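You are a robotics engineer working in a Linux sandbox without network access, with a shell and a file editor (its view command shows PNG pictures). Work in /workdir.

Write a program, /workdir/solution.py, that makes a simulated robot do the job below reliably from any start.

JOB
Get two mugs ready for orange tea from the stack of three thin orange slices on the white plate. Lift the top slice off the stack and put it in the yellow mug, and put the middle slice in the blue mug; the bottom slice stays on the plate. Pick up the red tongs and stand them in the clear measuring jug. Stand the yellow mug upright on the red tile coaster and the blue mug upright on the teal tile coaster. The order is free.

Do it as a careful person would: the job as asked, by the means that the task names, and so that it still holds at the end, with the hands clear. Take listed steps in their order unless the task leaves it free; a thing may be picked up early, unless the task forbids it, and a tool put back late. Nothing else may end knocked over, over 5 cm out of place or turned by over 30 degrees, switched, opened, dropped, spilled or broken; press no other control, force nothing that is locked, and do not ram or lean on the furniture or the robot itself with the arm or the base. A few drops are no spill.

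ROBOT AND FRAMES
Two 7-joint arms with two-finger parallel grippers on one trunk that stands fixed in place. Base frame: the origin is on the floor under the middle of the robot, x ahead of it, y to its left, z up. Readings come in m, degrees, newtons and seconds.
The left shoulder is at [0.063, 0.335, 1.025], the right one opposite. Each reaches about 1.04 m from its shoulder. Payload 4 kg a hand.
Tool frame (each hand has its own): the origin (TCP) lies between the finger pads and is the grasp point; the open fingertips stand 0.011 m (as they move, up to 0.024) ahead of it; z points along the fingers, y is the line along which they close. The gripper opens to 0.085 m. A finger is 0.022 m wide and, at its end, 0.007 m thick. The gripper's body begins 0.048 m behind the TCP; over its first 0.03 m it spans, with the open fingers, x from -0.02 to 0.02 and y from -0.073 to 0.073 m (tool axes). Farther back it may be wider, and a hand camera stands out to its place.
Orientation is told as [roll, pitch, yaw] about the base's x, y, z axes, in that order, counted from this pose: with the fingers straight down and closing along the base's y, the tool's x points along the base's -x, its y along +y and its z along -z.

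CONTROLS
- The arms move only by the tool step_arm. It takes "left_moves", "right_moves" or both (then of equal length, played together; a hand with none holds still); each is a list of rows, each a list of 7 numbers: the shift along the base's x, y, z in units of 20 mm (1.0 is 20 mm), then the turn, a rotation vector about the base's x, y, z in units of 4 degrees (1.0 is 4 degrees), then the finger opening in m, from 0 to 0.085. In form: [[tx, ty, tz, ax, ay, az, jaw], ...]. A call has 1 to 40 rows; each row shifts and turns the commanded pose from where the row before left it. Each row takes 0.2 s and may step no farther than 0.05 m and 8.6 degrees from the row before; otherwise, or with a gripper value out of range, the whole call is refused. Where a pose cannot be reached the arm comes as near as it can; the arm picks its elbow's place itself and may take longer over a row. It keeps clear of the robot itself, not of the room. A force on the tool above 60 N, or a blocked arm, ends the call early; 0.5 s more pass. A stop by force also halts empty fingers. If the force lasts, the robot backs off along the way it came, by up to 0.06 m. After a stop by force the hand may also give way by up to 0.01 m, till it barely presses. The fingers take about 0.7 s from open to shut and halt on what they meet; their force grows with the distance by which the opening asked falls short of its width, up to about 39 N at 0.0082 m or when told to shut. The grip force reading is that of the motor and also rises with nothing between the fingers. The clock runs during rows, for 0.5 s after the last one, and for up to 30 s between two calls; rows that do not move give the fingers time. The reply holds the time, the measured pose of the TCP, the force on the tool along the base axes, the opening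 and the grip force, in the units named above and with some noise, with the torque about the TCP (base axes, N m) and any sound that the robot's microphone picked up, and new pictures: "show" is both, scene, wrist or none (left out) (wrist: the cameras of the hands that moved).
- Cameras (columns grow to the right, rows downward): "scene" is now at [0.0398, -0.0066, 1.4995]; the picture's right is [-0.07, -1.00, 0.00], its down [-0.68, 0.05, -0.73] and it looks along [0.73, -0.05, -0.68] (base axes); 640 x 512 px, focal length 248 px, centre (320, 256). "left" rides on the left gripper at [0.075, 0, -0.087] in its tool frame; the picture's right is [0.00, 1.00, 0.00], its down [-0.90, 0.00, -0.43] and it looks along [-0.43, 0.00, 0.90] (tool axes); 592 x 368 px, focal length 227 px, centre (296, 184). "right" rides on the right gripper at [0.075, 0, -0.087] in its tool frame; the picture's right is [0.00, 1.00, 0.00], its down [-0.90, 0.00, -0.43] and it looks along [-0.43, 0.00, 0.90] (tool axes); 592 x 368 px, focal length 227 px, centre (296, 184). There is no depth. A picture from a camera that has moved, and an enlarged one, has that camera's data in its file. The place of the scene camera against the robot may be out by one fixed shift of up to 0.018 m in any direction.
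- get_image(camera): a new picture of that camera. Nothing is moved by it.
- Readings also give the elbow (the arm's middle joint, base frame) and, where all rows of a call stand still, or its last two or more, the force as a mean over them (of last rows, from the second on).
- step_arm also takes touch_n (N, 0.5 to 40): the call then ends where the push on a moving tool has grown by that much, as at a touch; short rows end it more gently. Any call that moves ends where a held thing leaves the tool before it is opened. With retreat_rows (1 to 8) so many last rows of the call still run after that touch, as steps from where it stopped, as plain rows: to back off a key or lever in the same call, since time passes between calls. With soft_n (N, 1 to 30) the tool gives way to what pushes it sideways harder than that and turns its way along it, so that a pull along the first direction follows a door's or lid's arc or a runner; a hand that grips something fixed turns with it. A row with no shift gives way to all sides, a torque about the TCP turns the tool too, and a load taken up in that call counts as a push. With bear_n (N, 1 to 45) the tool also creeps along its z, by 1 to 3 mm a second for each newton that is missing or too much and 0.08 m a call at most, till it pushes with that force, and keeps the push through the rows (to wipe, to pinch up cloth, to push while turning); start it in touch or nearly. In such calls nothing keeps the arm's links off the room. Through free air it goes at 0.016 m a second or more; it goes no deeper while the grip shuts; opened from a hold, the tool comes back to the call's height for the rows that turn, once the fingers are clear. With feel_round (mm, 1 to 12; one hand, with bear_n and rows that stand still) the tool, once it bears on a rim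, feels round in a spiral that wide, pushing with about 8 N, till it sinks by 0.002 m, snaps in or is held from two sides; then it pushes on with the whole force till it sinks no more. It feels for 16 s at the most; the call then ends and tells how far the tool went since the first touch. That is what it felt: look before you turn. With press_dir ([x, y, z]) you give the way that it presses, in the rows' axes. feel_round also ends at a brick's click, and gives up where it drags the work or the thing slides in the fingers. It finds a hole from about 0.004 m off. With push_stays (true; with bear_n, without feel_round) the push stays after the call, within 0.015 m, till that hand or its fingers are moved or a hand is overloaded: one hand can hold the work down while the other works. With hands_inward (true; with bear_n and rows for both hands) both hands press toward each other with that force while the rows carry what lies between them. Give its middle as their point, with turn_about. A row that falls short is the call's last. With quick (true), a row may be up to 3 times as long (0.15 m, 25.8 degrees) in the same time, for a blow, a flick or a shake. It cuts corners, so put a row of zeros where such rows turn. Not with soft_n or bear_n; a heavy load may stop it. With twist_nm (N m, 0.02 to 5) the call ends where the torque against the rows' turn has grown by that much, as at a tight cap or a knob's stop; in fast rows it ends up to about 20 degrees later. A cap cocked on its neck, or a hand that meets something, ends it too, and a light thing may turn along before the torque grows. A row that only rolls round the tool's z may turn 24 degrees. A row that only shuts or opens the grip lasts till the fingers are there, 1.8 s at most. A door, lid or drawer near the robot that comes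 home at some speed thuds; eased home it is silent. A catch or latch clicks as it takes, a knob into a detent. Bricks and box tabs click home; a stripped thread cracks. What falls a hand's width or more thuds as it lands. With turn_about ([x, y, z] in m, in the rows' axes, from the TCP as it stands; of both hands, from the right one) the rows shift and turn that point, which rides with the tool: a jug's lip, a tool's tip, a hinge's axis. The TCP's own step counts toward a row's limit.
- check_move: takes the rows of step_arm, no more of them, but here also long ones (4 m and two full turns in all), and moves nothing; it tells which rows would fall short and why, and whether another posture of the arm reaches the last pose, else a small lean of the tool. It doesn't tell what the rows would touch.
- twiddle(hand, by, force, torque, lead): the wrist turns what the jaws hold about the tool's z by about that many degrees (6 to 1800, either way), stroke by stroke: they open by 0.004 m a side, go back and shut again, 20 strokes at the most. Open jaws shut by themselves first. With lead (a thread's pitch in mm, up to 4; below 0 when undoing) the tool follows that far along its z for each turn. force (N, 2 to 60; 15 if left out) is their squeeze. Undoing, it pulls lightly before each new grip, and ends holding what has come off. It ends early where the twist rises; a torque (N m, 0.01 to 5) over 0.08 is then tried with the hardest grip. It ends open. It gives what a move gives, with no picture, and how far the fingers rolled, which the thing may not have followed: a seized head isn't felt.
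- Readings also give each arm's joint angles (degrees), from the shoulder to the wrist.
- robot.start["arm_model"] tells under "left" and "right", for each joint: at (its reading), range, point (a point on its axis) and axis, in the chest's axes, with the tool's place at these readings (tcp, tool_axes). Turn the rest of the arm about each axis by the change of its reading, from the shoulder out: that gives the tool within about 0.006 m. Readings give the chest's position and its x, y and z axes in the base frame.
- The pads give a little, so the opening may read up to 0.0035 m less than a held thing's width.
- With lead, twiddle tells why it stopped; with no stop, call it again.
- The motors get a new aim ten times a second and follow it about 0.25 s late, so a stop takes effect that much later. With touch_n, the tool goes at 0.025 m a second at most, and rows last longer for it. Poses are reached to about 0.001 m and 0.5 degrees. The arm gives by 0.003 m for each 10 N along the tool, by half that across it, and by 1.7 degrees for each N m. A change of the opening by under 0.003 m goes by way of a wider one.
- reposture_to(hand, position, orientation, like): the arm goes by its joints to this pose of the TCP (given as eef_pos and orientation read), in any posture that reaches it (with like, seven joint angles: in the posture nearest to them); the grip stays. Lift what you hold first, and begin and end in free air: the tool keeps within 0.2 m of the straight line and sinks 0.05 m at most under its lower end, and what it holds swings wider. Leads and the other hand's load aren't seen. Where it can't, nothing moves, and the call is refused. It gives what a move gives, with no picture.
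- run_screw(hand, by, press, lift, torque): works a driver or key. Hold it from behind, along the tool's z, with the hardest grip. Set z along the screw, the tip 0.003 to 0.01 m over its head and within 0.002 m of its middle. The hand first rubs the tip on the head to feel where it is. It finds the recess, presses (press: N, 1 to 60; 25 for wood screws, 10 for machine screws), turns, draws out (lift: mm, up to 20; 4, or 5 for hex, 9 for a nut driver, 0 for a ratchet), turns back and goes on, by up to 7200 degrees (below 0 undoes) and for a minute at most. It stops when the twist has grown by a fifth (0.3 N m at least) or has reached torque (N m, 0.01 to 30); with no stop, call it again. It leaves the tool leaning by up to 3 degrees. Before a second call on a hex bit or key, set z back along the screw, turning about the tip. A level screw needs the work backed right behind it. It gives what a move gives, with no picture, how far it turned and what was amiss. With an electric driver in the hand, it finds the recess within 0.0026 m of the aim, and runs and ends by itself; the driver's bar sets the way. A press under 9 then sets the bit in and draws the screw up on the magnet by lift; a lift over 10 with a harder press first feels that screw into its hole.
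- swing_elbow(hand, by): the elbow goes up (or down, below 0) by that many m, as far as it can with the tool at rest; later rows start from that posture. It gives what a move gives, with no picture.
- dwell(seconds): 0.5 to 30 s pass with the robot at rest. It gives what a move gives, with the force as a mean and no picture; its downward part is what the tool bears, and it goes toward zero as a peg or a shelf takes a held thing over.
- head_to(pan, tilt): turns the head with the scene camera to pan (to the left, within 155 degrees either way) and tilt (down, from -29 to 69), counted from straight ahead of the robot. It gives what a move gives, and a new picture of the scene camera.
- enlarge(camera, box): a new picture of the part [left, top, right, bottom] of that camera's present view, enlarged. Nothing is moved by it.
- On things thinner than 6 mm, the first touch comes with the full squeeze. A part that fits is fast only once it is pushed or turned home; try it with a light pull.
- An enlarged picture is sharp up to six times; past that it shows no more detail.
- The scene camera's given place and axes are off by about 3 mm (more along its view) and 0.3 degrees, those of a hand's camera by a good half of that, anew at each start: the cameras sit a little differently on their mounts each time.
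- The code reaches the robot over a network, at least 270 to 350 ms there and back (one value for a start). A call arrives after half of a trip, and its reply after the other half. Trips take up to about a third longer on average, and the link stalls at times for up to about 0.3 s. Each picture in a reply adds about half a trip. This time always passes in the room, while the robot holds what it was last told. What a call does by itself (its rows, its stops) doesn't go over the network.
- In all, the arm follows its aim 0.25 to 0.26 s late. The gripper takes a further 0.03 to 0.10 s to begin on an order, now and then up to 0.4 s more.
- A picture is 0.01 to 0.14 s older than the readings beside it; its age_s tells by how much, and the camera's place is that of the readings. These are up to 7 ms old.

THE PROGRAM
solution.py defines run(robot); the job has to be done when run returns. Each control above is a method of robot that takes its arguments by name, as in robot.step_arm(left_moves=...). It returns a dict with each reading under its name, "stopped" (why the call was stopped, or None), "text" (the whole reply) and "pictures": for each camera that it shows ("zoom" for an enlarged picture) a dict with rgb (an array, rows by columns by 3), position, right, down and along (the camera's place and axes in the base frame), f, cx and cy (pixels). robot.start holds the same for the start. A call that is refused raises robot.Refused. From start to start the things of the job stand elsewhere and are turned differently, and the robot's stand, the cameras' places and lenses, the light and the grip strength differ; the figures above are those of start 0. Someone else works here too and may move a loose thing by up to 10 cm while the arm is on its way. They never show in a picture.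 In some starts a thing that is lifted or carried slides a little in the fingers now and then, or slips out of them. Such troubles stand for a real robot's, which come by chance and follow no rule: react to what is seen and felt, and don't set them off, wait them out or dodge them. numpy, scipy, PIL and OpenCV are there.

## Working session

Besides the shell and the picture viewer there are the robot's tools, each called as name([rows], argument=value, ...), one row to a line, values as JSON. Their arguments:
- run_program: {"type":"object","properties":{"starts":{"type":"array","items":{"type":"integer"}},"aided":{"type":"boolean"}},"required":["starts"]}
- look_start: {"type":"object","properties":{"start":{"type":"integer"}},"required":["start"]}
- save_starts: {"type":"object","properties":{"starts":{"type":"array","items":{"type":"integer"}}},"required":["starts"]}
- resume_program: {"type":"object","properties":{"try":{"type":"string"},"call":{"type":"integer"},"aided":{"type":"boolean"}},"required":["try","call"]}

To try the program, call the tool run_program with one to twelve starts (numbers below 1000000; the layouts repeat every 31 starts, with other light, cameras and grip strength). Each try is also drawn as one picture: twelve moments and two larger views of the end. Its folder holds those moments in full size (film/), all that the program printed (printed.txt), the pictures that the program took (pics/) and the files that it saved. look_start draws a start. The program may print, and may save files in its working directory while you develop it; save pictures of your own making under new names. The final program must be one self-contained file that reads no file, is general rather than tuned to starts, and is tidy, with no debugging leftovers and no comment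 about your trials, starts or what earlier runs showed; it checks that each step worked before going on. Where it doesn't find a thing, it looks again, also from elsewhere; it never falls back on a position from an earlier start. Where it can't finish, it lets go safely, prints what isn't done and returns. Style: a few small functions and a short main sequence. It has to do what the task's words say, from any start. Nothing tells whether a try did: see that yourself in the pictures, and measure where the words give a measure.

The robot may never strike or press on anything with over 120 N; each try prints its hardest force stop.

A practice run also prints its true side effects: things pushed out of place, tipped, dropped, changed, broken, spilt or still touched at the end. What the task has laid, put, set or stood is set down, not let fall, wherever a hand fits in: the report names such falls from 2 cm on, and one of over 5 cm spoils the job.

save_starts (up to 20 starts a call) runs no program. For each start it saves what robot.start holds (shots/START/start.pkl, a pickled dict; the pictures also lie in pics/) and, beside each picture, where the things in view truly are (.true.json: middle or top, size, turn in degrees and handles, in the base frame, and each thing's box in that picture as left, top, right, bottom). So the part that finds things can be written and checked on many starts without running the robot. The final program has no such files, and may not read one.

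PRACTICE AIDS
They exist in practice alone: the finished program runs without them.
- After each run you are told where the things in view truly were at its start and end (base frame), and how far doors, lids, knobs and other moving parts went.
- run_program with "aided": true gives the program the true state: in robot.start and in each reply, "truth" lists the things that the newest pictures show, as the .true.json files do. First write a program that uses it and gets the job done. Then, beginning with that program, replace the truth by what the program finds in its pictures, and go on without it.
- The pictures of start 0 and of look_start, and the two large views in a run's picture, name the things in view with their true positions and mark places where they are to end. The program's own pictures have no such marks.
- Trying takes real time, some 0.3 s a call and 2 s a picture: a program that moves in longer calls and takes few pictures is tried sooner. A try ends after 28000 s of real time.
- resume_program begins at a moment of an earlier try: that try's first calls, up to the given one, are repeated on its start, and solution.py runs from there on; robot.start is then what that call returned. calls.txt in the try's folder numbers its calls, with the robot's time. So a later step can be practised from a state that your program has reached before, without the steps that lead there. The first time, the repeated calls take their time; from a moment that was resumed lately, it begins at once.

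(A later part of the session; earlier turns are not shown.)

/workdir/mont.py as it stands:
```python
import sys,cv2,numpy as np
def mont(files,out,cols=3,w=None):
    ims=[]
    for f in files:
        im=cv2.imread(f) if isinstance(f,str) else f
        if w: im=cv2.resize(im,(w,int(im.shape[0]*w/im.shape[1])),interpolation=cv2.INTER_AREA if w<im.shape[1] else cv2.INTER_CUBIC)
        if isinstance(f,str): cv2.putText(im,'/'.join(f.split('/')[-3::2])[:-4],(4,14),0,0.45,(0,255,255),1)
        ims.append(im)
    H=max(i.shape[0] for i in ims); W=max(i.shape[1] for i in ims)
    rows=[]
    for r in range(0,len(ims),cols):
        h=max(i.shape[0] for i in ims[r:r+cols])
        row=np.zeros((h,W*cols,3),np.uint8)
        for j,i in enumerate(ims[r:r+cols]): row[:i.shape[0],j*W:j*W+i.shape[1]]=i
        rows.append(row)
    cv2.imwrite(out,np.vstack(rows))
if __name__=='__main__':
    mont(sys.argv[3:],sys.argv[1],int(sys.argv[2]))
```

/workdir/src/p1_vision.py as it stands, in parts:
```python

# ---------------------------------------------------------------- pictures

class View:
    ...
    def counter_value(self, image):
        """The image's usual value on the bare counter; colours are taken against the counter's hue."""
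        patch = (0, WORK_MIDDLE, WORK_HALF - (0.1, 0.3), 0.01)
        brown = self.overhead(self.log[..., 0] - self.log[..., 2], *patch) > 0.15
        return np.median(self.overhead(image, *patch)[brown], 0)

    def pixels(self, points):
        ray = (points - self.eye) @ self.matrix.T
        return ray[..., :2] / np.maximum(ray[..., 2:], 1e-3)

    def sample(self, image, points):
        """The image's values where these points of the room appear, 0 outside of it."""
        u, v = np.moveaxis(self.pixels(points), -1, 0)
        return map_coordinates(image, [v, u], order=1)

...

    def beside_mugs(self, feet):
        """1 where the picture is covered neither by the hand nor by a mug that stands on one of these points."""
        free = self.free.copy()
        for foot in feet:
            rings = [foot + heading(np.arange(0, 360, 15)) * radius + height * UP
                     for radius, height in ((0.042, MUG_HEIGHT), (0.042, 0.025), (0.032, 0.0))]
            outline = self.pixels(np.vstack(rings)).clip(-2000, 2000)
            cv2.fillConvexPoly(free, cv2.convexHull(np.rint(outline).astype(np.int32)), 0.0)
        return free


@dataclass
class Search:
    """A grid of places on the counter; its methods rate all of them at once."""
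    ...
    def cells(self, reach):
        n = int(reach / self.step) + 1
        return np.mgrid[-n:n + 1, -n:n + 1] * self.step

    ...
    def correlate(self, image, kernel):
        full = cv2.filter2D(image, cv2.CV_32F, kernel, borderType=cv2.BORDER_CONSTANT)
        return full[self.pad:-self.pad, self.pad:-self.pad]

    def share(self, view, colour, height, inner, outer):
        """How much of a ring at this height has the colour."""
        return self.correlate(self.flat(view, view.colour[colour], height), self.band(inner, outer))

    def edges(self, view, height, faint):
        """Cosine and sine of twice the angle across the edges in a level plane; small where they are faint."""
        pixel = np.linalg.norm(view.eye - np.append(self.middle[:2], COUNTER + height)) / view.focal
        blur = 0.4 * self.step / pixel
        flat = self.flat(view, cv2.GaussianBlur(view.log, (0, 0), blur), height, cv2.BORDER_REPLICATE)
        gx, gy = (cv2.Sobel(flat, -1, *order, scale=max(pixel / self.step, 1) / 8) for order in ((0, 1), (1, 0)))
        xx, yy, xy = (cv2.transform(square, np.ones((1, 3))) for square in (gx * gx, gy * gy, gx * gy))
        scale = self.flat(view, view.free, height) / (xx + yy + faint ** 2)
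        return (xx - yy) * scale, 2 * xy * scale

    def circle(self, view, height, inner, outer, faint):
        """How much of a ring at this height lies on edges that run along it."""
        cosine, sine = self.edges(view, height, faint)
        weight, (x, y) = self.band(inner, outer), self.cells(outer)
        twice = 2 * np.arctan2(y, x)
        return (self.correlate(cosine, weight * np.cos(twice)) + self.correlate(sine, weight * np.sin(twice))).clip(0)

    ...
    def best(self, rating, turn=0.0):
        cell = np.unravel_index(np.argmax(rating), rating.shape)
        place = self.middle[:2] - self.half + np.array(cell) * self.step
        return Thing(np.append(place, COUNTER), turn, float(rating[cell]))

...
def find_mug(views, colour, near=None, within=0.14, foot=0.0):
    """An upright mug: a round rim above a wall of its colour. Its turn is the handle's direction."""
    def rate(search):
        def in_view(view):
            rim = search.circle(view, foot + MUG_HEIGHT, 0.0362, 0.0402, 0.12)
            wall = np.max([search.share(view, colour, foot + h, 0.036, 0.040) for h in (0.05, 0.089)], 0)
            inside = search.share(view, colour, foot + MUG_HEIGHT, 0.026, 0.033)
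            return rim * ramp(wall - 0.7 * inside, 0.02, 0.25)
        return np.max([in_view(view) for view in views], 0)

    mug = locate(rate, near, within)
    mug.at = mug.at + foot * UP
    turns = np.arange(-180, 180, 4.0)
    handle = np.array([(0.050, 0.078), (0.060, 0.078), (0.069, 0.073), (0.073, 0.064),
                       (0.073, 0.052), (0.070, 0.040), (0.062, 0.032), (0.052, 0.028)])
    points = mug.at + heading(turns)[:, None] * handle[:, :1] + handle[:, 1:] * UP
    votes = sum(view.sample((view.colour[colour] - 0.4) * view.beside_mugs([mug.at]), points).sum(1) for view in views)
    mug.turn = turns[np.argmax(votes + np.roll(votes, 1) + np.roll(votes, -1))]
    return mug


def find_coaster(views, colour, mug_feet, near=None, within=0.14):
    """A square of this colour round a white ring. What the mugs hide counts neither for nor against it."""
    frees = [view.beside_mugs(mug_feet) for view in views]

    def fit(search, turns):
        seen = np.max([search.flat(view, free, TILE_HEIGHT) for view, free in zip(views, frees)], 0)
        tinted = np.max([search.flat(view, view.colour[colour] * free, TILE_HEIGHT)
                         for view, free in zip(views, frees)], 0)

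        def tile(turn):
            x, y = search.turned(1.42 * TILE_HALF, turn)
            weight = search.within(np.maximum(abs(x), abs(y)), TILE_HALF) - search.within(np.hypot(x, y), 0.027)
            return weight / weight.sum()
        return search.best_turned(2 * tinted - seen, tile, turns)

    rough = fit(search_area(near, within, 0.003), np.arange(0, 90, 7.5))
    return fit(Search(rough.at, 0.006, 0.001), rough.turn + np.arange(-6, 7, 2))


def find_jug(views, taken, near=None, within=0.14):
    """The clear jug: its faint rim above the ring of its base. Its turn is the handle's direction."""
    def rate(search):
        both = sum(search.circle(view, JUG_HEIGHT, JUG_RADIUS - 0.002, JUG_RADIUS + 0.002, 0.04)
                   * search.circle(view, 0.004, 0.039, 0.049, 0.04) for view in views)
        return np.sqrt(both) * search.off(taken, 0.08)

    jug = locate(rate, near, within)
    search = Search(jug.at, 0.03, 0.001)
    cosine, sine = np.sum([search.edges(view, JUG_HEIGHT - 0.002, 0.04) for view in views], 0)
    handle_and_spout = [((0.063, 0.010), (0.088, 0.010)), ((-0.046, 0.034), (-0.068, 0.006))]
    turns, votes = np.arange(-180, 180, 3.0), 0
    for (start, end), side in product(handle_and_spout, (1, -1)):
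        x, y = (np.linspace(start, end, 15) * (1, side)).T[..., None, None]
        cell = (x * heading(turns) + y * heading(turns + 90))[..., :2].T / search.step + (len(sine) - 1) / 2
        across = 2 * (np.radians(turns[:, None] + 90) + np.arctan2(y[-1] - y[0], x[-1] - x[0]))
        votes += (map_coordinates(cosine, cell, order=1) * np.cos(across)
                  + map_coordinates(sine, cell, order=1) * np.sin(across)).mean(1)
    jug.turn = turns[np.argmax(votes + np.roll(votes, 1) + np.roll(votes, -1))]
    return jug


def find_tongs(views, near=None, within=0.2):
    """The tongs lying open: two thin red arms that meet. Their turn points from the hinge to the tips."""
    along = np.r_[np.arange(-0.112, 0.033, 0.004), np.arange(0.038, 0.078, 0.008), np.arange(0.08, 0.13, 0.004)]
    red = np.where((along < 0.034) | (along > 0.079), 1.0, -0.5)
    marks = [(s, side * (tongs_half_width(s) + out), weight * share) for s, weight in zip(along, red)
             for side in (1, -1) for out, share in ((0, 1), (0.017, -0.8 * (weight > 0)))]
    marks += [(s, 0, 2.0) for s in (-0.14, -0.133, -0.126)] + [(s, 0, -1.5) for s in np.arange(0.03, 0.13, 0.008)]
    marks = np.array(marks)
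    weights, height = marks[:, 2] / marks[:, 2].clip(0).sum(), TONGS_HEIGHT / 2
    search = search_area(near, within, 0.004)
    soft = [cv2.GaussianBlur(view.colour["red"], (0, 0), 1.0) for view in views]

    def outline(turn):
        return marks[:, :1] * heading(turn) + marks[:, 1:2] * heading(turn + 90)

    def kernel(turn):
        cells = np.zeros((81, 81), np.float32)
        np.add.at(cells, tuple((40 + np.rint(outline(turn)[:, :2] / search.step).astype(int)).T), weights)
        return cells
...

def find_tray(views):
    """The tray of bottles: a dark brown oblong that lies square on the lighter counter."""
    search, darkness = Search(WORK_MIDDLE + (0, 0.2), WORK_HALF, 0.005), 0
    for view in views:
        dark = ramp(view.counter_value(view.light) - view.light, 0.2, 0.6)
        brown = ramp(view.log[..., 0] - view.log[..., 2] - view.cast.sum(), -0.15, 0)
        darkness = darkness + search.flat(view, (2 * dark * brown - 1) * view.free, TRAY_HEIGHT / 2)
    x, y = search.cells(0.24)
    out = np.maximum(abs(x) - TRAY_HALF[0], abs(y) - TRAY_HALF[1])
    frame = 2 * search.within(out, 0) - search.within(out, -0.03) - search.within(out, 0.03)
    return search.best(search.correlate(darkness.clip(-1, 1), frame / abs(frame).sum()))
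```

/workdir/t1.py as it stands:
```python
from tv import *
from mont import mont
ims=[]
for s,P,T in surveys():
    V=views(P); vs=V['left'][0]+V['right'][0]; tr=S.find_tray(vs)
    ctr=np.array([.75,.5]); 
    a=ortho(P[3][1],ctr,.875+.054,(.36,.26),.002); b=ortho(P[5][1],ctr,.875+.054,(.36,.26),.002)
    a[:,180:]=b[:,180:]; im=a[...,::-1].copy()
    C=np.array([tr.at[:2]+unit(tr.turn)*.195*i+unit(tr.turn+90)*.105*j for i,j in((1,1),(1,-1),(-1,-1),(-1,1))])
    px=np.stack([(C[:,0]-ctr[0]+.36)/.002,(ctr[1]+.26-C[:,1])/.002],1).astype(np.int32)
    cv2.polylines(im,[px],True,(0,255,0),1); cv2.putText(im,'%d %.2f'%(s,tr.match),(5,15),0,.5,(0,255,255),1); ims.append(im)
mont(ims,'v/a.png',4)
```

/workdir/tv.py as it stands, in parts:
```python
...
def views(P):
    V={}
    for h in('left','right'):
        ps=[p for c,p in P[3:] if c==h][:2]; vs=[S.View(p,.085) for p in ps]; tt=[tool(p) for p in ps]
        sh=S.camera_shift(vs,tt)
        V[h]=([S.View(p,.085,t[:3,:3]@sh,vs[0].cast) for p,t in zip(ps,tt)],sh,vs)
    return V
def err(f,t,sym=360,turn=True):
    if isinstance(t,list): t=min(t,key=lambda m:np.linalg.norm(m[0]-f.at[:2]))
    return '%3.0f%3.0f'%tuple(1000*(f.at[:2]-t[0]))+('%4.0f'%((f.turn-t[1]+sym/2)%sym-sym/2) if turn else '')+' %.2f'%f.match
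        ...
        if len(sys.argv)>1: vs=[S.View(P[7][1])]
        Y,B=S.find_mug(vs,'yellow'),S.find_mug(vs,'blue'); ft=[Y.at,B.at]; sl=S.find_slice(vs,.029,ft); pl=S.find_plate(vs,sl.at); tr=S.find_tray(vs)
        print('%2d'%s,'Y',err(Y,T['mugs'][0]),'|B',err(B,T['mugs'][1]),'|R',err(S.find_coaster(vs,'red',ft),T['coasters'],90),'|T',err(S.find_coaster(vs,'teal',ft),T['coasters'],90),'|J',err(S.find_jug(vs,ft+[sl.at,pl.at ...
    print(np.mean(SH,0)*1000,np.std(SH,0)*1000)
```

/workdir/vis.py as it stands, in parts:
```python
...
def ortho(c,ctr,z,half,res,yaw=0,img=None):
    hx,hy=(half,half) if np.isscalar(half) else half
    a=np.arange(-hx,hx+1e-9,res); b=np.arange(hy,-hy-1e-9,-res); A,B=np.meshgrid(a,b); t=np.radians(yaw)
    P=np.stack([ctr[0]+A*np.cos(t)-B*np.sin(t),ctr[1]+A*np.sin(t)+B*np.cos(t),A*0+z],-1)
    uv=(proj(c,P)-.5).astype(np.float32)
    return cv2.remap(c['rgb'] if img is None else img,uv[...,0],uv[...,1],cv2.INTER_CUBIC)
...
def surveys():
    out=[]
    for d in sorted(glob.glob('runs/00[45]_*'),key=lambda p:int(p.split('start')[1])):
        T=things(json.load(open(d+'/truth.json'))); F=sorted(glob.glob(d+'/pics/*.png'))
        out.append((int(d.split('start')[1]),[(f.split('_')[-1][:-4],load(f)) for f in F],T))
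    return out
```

```bash
cd /workdir && cat > src/p0_head.py <<'E'
"""Orange tea: a slice into each mug, the mugs onto their coasters, the tongs into the jug."""
from copy import copy
from dataclasses import dataclass, replace
from itertools import product

import cv2
import numpy as np
from scipy.ndimage import map_coordinates
from scipy.optimize import minimize
from scipy.spatial.transform import Rotation

# Sizes in m. Heights of things are counted from the counter top.
COUNTER = 0.875
WORK_MIDDLE, WORK_HALF = np.array([0.73, 0.0]), np.array([0.36, 0.72])
MUG_RADIUS, MUG_HEIGHT = 0.039, 0.090
JUG_RADIUS, JUG_HEIGHT, JUG_FLOOR = 0.0585, 0.145, 0.007
SLICE_RADIUS, SLICE_THICK = 0.030, 0.008
PLATE_RADIUS, PLATE_HEIGHT, PLATE_FLOOR = 0.110, 0.017, 0.005
TILE_HALF, TILE_HEIGHT = 0.044, 0.008
TRAY_LENGTH, TRAY_WIDTH = 0.39, 0.21
TONGS_HINGE, TONGS_TIP, TONGS_AXIS = -0.147, 0.132, 0.012
UPPER_ARM, FOREARM, HAND, OPEN = 0.4209, 0.3146, 0.3096, 0.085
AHEAD, LEFT, UP = np.eye(3)


class Trouble(Exception):
    """A step cannot go on as planned."""


@dataclass
class Thing:
    """Something found: its place, its turn in degrees, and how well it matched."""
    at: np.ndarray
    turn: float = 0.0
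    match: float = 0.0


# ---------------------------------------------------------------- geometry; all of it takes arrays of cases

def heading(degrees):
    """Level unit vectors that point at these angles."""
    angle = np.radians(degrees)
    return np.stack([np.cos(angle), np.sin(angle), np.zeros_like(angle)], -1)


def bearing(vector):
    return np.degrees(np.arctan2(vector[..., 1], vector[..., 0]))


def apart(a, b):
    """Distance seen from above."""
    return np.hypot(a[..., 0] - b[..., 0], a[..., 1] - b[..., 1])


def ramp(value, low, high):
    return np.clip((value - low) / (high - low), 0, 1)


def unit(vector):
    return vector / (np.linalg.norm(vector, axis=-1, keepdims=True) + 1e-12)


def cases(*options):
    """Every combination of the options, as one array for each."""
    return np.array(list(product(*options)), float).T


def turned(axis, degrees):
    vector = axis * np.asarray(degrees)[..., None]
    return Rotation.from_rotvec(vector.reshape(-1, 3), degrees=True).as_matrix().reshape(vector.shape + (3,))


def turn_between(start, goal):
    """The rotation vectors, in degrees, that lead from one pose to another."""
    change = goal[..., :3, :3] @ np.swapaxes(start[..., :3, :3], -1, -2)
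    return Rotation.from_matrix(change.reshape(-1, 3, 3)).as_rotvec(degrees=True).reshape(change.shape[:-1])


def aimed(azimuth, tilt):
    """The hand tilted from straight down toward the azimuth, its camera on the upper side."""
    return turned(UP, azimuth) @ turned(-LEFT, tilt) @ np.diag([1.0, -1.0, -1.0])


def pose(position, rotation):
    matrix = np.zeros(np.broadcast_shapes(np.shape(position)[:-1], rotation.shape[:-2]) + (4, 4))
    matrix[..., :3, :3], matrix[..., :3, 3], matrix[..., 3, 3] = rotation, position, 1
    return matrix


def spot(poses):
    return poses[..., :3, 3]


def shifted(poses, offset):
    return pose(spot(poses) + offset, poses[..., :3, :3])


def raised(poses, height):
    return shifted(poses, np.multiply.outer(height, UP))


def backed(poses, distance):
    return shifted(poses, -np.asarray(distance)[..., None] * poses[..., :3, 2])


def blend(start, goal, share):
    position = spot(start) + np.asarray(share)[..., None] * (spot(goal) - spot(start))
    return pose(position, turned(turn_between(start, goal), share) @ start[..., :3, :3])


def carried(poses, points):
    """Points that are given in the axes of these poses, in the axes that the poses are given in."""
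    return points[..., :3] @ np.swapaxes(poses[..., :3, :3], -1, -2) + spot(poses)[..., None, :]


# ---------------------------------------------------------------- shapes

def ring(radius, height, ball):
    """A ring of balls (x, y, z, radius) that reaches out to this radius."""
    return np.c_[heading(np.arange(0, 360, 36)) * (radius - ball) + height * UP, np.full(10, ball)]


def tongs_half_gap(along):
    """Half the gap of the open tongs at this distance from their middle toward the tips."""
    return 0.0198 + 0.11 * along


def finger_reach(jaw):
    """How far the fingertips stand ahead of the TCP at this opening."""
    return 0.011 + 0.05715 * (np.sqrt(1 - (jaw / 2 / 0.05715 - 0.0958) ** 2) - 0.7627)


def hand_body(jaw):
    """The hand with its cameras and wrist, as balls in the tool's axes."""
    tip, half = finger_reach(jaw), jaw / 2
    pairs = [(x, half + 0.0035, tip - 0.0035, 0.0035) for x in (-0.0075, 0.0075)]
    pairs += [(0, half + 0.002, tip - 0.018, 0.009), (0, half + 0.007, tip - 0.036, 0.012),
              (0, half + 0.014, tip - 0.062, 0.017), (0, 0.036 + 0.4 * half, -0.075, 0.02), (0, 0.016, -0.068, 0.02),
              (0.078, 0.012, -0.105, 0.026), (-0.044, 0.012, -0.095, 0.021), (0.055, 0.028, -0.165, 0.028)]
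    wrist = [(0, 0, z, radius) for z, radius in ((-0.105, 0.042), (-0.15, 0.044), (-0.2, 0.048), (-0.255, 0.05))]
    return np.vstack([pairs, np.multiply(pairs, (1, -1, 1, 1)), wrist])


# Things in the hand, as balls: the mug from its foot, the slice from its face, the tongs from their lower end.
MUG_WALL = np.vstack([ring(0.04, 0.084, 0.006), ring(0.04, 0.055, 0.01), ring(0.04, 0.028, 0.01), ring(0.03, 0.006, 0.006)])
MUG_BODY = np.vstack([MUG_WALL, [(0.066, 0, 0.07, 0.012), (0.066, 0, 0.045, 0.012)]])
SLICE_BODY = ring(SLICE_RADIUS, -SLICE_THICK / 2, SLICE_THICK / 2)
TONGS_BODY = np.array([(-x, 0, 0, 0.012) for x in np.linspace(0.012, TONGS_TIP - TONGS_HINGE - 0.012, 14)])

# Things in the way, as upright boxes with round corners, counted from the thing's place and along its turn:
# middle (x, y), half sides (x, y), rounding, bottom, top.
MUG_HANDLE = (0.058, 0, 0.013, 0, 0.007, 0.02, 0.084)
BOXES = {"mug": [(0, 0, 0, 0, 0.04, 0, MUG_HEIGHT), MUG_HANDLE], "handle": [MUG_HANDLE],
         "jug": [(0, 0, 0, 0, 0.06, 0, JUG_HEIGHT), (0.015, 0, 0.074, 0, 0.014, 0, JUG_HEIGHT)],
         "coaster": [(0, 0, TILE_HALF, TILE_HALF, 0, 0, TILE_HEIGHT)],
         "plate": [(0, 0, 0, 0, PLATE_RADIUS, 0, PLATE_HEIGHT)],
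         "stack": [(0, 0, 0, 0, SLICE_RADIUS, -0.03, 0)], "slice": [(0, 0, 0, 0, SLICE_RADIUS, -0.03, 0)],
         "tongs": [(-0.075, 0, 0.06, 0, 0.018, 0, 0.024), (0.06, 0, 0.07, 0.03, 0.006, 0, 0.03)],
         "spine": [(0, 0, 0.135, 0, 0.003, 0, 0.026)],
         "stood": [(0, 0, 0, 0, 0.125, JUG_HEIGHT + 0.02, 0.28)],
         "tray": [(0, TRAY_WIDTH / 2, TRAY_LENGTH / 2, TRAY_WIDTH / 2, 0, 0, 0.07),
                  (-0.08, TRAY_WIDTH / 2, 0.095, 0.08, 0, 0, 0.2), (0.1, TRAY_WIDTH / 2, 0, 0, 0.06, 0, 0.11)],
         "counter": [(0, 0, 0.4, 2, 0, -0.9, 0)]}


E
python3 - <<'E'
s=open('/workdir/src/p1_vision.py').read()
s=s.replace('''
# ---------------------------------------------------------------- pictures''','''# ---------------------------------------------------------------- pictures''',1).lstrip('\n')
i=s.index("    def beside_mugs"); j=s.index("@dataclass\nclass Search")
s=s[:i]+'''    def without(self, *bodies):
        """This view with what these bodies hide left out. A body is a pose and its balls."""
        view = copy(self)
        view.free = self.free.copy()
        for frame, balls in bodies:
            points = carried(frame, balls)[:, None] + 1.4 * balls[:, 3, None, None] * np.vstack([np.eye(3), -np.eye(3)])
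            outline = self.pixels(points.reshape(-1, 3)).clip(-2000, 2000)
            cv2.fillConvexPoly(view.free, cv2.convexHull(np.rint(outline).astype(np.int32)), 0.0)
        return view

    def beside_mugs(self, feet):
        return self.without(*[(pose(foot, np.eye(3)), MUG_WALL) for foot in feet])

    def tint(self, colour):
        return self.colour[colour] * self.free

    def along_edges(self, lines):
        """How well each straight row of points runs along an edge of the picture, from -1 (across) to 1."""
        cosine, sine = edge_angles(self.log, 1, self.free, 0.04)
        du, dv = np.moveaxis(self.pixels(lines[..., -1:, :]) - self.pixels(lines[..., :1, :]), -1, 0)
        twice = 2 * np.arctan2(du, dv)
        return -(self.sample(cosine, lines) * np.cos(twice) + self.sample(sine, lines) * np.sin(twice)).mean(-1)


def edge_angles(image, gain, free, faint):
    """Cosine and sine of twice the angle across the image's edges, from down to right; small where they are faint."""
    down, right = (cv2.Sobel(image, -1, *order, scale=gain / 8) for order in ((0, 1), (1, 0)))
    dd, rr, dr = (cv2.transform(square, np.ones((1, 3))) for square in (down * down, right * right, down * right))
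    scale = free / (dd + rr + faint ** 2)
    return (dd - rr) * scale, 2 * dr * scale


'''+s[j:]
i=s.index("    def edges(self"); j=s.index("        weight, (x, y) = self.band")
s=s[:i]+'''    def circle(self, view, height, inner, outer, faint):
        """How much of a ring at this height lies on edges that run along it."""
        pixel = np.linalg.norm(view.eye - np.append(self.middle[:2], COUNTER + height)) / view.focal
        flat = self.flat(view, cv2.GaussianBlur(view.log, (0, 0), 0.4 * self.step / pixel), height, cv2.BORDER_REPLICATE)
        cosine, sine = edge_angles(flat, max(pixel / self.step, 1), self.flat(view, view.free, height), faint)
'''+s[j:]
s=s.replace("self.flat(view, view.colour[colour], height)","self.flat(view, view.tint(colour), height)")
s=s.replace("view.beside_mugs([mug.at]), points)","view.beside_mugs([mug.at]).free, points)")
s=s.replace('''    frees = [view.beside_mugs(mug_feet) for view in views]
''','''    views = [view.beside_mugs(mug_feet) for view in views]
''').replace('''search.flat(view, free, TILE_HEIGHT) for view, free in zip(views, frees)], 0)''','''search.flat(view, view.free, TILE_HEIGHT) for view in views], 0)''').replace('''search.flat(view, view.colour[colour] * free, TILE_HEIGHT)
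                         for view, free in zip(views, frees)], 0)''','''search.flat(view, view.tint(colour), TILE_HEIGHT) for view in views], 0)''')
i=s.index("    search = Search(jug.at, 0.03"); j=s.index("    jug.turn = ")
s=s[:i]+'''    handle = [((0.064, 0.010, 0.126), (0.086, 0.010, 0.126), 2), ((0.091, 0.008, 0.115), (0.089, 0.008, 0.03), 1)]
    spout = [((-0.052, 0.028, 0.145), (-0.069, 0.007, 0.145), 1), ((-0.058, 0.004, 0.145), (-0.055, 0.02, 0.145), -0.5)]
    turns = np.arange(-180, 180, 3.0)
    frames = pose(jug.at, turned(UP, turns))
    lines = np.array([carried(frames, np.linspace(start, end, 12) * (1, side, 1))
                      for start, end, _ in handle + spout for side in (1, -1)])
    votes = np.repeat([weight for *_, weight in handle + spout], 2) @ sum(view.along_edges(lines) for view in views)
'''+s[j:]
s=s.replace("tongs_half_width","tongs_half_gap").replace("TONGS_HEIGHT / 2","TONGS_AXIS").replace('view.colour["red"]','view.tint("red")')
i=s.index("def find_tray")
s=s[:i]+'''def find_tray(views):
    """The tray of bottles, by its dark right wall on the lighter counter. Its place is the middle of that wall."""
    search = Search(WORK_MIDDLE + (0, 0.3), np.array([0.1, 0.4]), 0.004)
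    search.pad = int(TRAY_LENGTH / 2 / search.step) + 10
    dark = [ramp(view.counter_value(view.light) - view.light, -0.1, 0.7) for view in views]
    darkness = sum(search.flat(view, (2 * image - 1) * view.free, 0) for view, image in zip(views, dark)).clip(-1, 1)
    x, y = search.cells(TRAY_LENGTH / 2 + 0.03)
    wall = (abs(x) < TRAY_LENGTH / 2) & (y >= 0) & (y < 0.04)
    beside = (y > -0.03) & (y < 0.04) & ~wall
    return search.best(search.correlate(darkness, (wall / wall.sum() - beside / beside.sum()) / 2))
'''
open('/workdir/src/p1_vision.py','w').write(s)
t=open('/workdir/t1.py').read()
t=t.replace("*.105*j","*.105*(j+1)").replace(".875+.054",".875")
open('/workdir/t1.py','w').write(t)
t=open('/workdir/tv.py').read()
t=t.replace("tr=S.find_tray(vs)","tr=S.find_tray(vs); R,Te=S.find_coaster(vs,'red',ft),S.find_coaster(vs,'teal',ft)").replace("err(S.find_coaster(vs,'red',ft),","err(R,").replace("err(S.find_coaster(vs,'teal',ft),","err(Te,").replace("ft+[sl.at,pl.at]","ft+[sl.at,pl.at,R.at,Te.at]")
open('/workdir/tv.py','w').write(t)
E
cd /workdir; (python3 t1.py &) ; python3 tv.py | cut -c1-175; sleep 5
```

```text
 0 Y  -2 -0  -1 0.73 |B  -2  0   7 0.65 |R   1  1   0 0.96 |T   1  0  -0 0.93 |J  -3 -1  -3 0.61 |t   4  6   1 0.98 |s   1 -1 0.69 29 0.06 |p   2  2 0.72 |tr -14-130   0 0.49 
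 2 Y  -3  0  -4 0.68 |B   2 -2   4 0.74 |R   0  0  -0 0.97 |T   1  0   0 0.95 |J   1 -1   0 0.37 |t   3  0  -2 0.96 |s   2 -0 0.78 29 0.03 |p  -1  2 0.64 |tr 571470   0 0.42 9
 3 Y  -2 -1   0 0.74 |B  -1 -1  -4 0.78 |R  -2  0   0 0.95 |T  -1  1  -0 0.94 |J  -1 -5-141 0.40 |t  -5  3   0 0.96 |s  -3 -1 0.71 29 0.03 |p  -2  1 0.71 |tr 571478   0 0.52 9
 4 Y  -0 -1   1 0.79 |B  -0 -1  -6 0.81 |R   0  0  -0 0.97 |T  -1  0   2 0.95 |J  -0  1   3 0.61 |t   7 -1  -0 0.95 |s  -1 -0 0.63 29 0.15 |p  -1  2 0.62 |tr -26-146   0 0.55 
 5 Y  -1 -3   5 0.70 |B  -0 -0  -3 0.72 |R  -1 -2  -0 0.96 |T  -1 -1   0 0.93 |J  -2 -1   3 0.59 |t   3 -2   0 0.96 |s  -1  2 0.73 29 0.01 |p  -0  4 0.64 |tr 575470   0 0.46 8
 6 Y  -1 -1   2 0.73 |B  -0 -0   4 0.73 |R   1  2  -0 0.94 |T   1  1  -0 0.90 |J  -0 -0   5 0.72 |t   4  3  -0 0.89 |s   0  1 0.64 29 0.17 |p   1  3 0.66 |tr -10-138   0 0.47 
 7 Y  -2  2  -2 0.71 |B   2 -1-129 0.71 |R   0  1   0 0.94 |T   0  1   0 0.94 |J  -2 -0   1 0.48 |t   1 -2   0 0.98 |s  -3  1 0.68 29 0.05 |p  -2  3 0.69 |tr 575478   0 0.45 9
 8 Y   2 -1   6 0.79 |B   1 -0-106 0.63 |R  -1  0  -0 0.96 |T  -1  0   0 0.95 |J  -2 -2   0 0.60 |t   5  2  -0 0.94 |s  -1 -1 0.70 29 0.16 |p   2 -1 0.58 |tr -50-236   0 0.37 
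 9 Y  -1  0   0 0.77 |B   2 -2   1 0.70 |R   0  1  -0 0.95 |T  -0  1   0 0.92 |J   1 -1   0 0.29 |t   0  9   0 0.88 |s   0  1 0.74 29 0.03 |p   1  5 0.77 |tr 571474   0 0.50 8
10 Y  -3 -1   3 0.72 |B  -2 -1  -2 0.66 |R  -1 -1  -1 0.95 |T  -1  0  -0 0.90 |J  -2 -0   2 0.65 |t   5  2   0 0.96 |s  -2 -1 0.70 29 0.10 |p  -1  1 0.72 |tr -22-148   0 0.52 
11 Y   1 -3  -1 0.76 |B   2 -3  -4 0.76 |R   0  0   1 0.95 |T   0 -0  -0 0.93 |J  -0 -2   2 0.54 |t   1  3   1 0.89 |s  -2  1 0.70 29 0.24 |p  -1  3 0.71 |tr -10-134   0 0.48 
12 Y  -2  2   5 0.73 |B  -3 -1  -6 0.73 |R  -3  1   0 0.94 |T  -3  1   1 0.91 |J  -2 -1   2 0.38 |t   4  8   0 0.91 |s  -5  4 0.69 29 0.19 |p  -2  2 0.65 |tr -10-134   0 0.47 
13 Y  -2  1   7 0.71 |B   3  1-151 0.66 |R   0  1   0 0.97 |T   1  1   0 0.96 |J   1  0   0 0.64 |t   5  3  -0 0.98 |s  -3  1 0.69 29 0.08 |p  -1  3 0.58 |tr -54-192   0 0.41 
14 Y  -2 -1   0 0.73 |B  -1 -1  -1 0.75 |R  -1  1  -1 0.96 |T  -2  1   0 0.92 |J  -2 -1  -1 0.62 |t   6  1   0 0.95 |s  -2  1 0.65 29 0.10 |p  -4  3 0.69 |tr -18-124   0 0.60 
15 Y   1 -2  -1 0.71 |B   1  0  -1 0.74 |R   1  1  -1 0.94 |T   1  0   1 0.91 |J  -0 -1   5 0.42 |t   1  5  -0 0.96 |s  -4  2 0.73 29 0.03 |p  -1  0 0.68 |tr 583534   0 0.37 9
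17 Y  -2 -2  -7 0.79 |B  -1 -0   4 0.75 |R   0  0   0 0.96 |T  -1  0   0 0.94 |J  -1 -1  -1 0.62 |t   6  4   1 0.95 |s  -1  1 0.70 29 0.25 |p  -0  3 0.71 |tr -10-142   0 0.49 
[ 0.0859375 -0.2578125  0.09375  ] [1.35007143 1.14134716 1.84427958]
```

View /workdir/v/a.png

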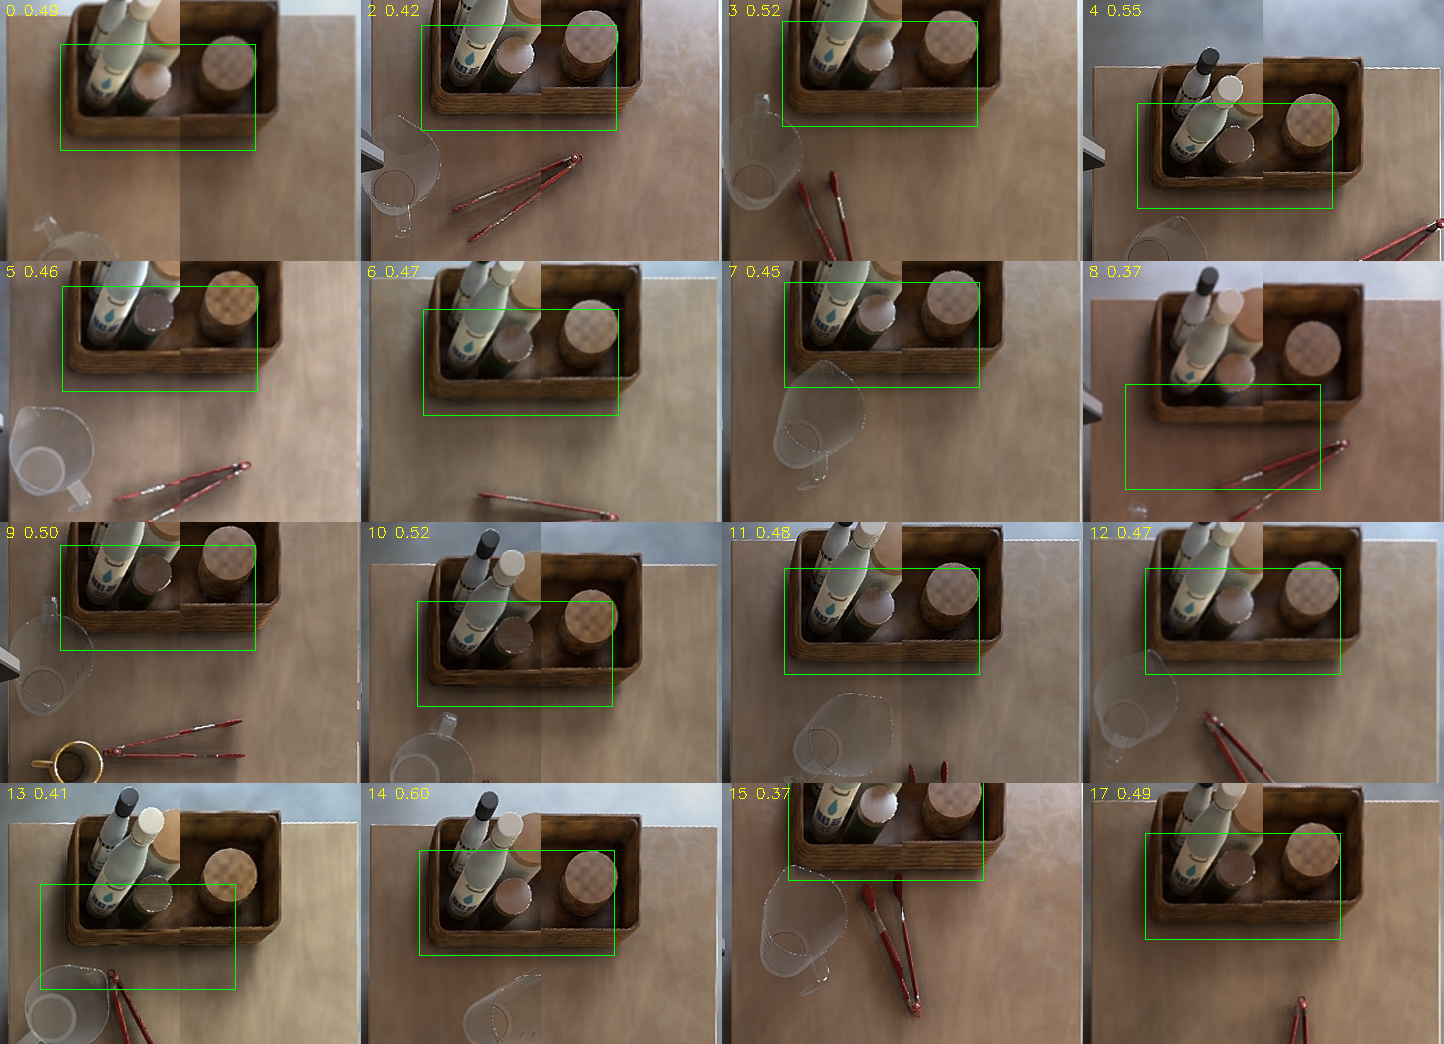

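```bash
cd /workdir && sed -i 's/- view.light, -0.1, 0.7)/- view.light, 0.45, 0.9)/' src/p1_vision.py && cat > t2.py <<'E'
from tv import *
from mont import mont
ims=[]
for s,P,T in surveys():
    V=views(P); vs=V['left'][0]+V['right'][0]; tr=S.find_tray(vs)
    print(s,np.round(tr.at[:2]-T.get('gel',[np.zeros(2)])[0],3),round(tr.match,2))
    if s in (7,8,13):
        m,y=T['mugs'][1]
        for k,v in zip((3,5,4,6),vs):
            c=P[k][1]; fr=v.beside_mugs([np.append(m,.875)]).free
            a=ortho(c,m,.875+.07,.11,.0012,y)[...,::-1]
            b=ortho(c,m,.875+.07,.11,.0012,y,img=(np.dstack([v.colour['blue'],v.colour['blue'],.5*(1-fr)])*255).astype(np.uint8))
            ims+=[a.copy(),b]
mont(ims,'v/a.png',8)
E
python3 t2.py
```

```text
0 [ 0.105 -0.084] 0.66
2 [0.694 0.524] 0.77
3 [0.698 0.528] 0.64
4 [ 0.121 -0.084] 0.81
5 [0.702 0.52 ] 0.78
6 [ 0.117 -0.088] 0.83
7 [0.702 0.528] 0.75
8 [ 0.117 -0.09 ] 0.69
9 [0.702 0.528] 0.85
10 [ 0.121 -0.09 ] 0.84
11 [ 0.117 -0.084] 0.7
12 [ 0.117 -0.084] 0.62
13 [ 0.105 -0.094] 0.79
14 [ 0.117 -0.086] 0.49
15 [0.706 0.576] 0.6
17 [ 0.117 -0.088] 0.82
```

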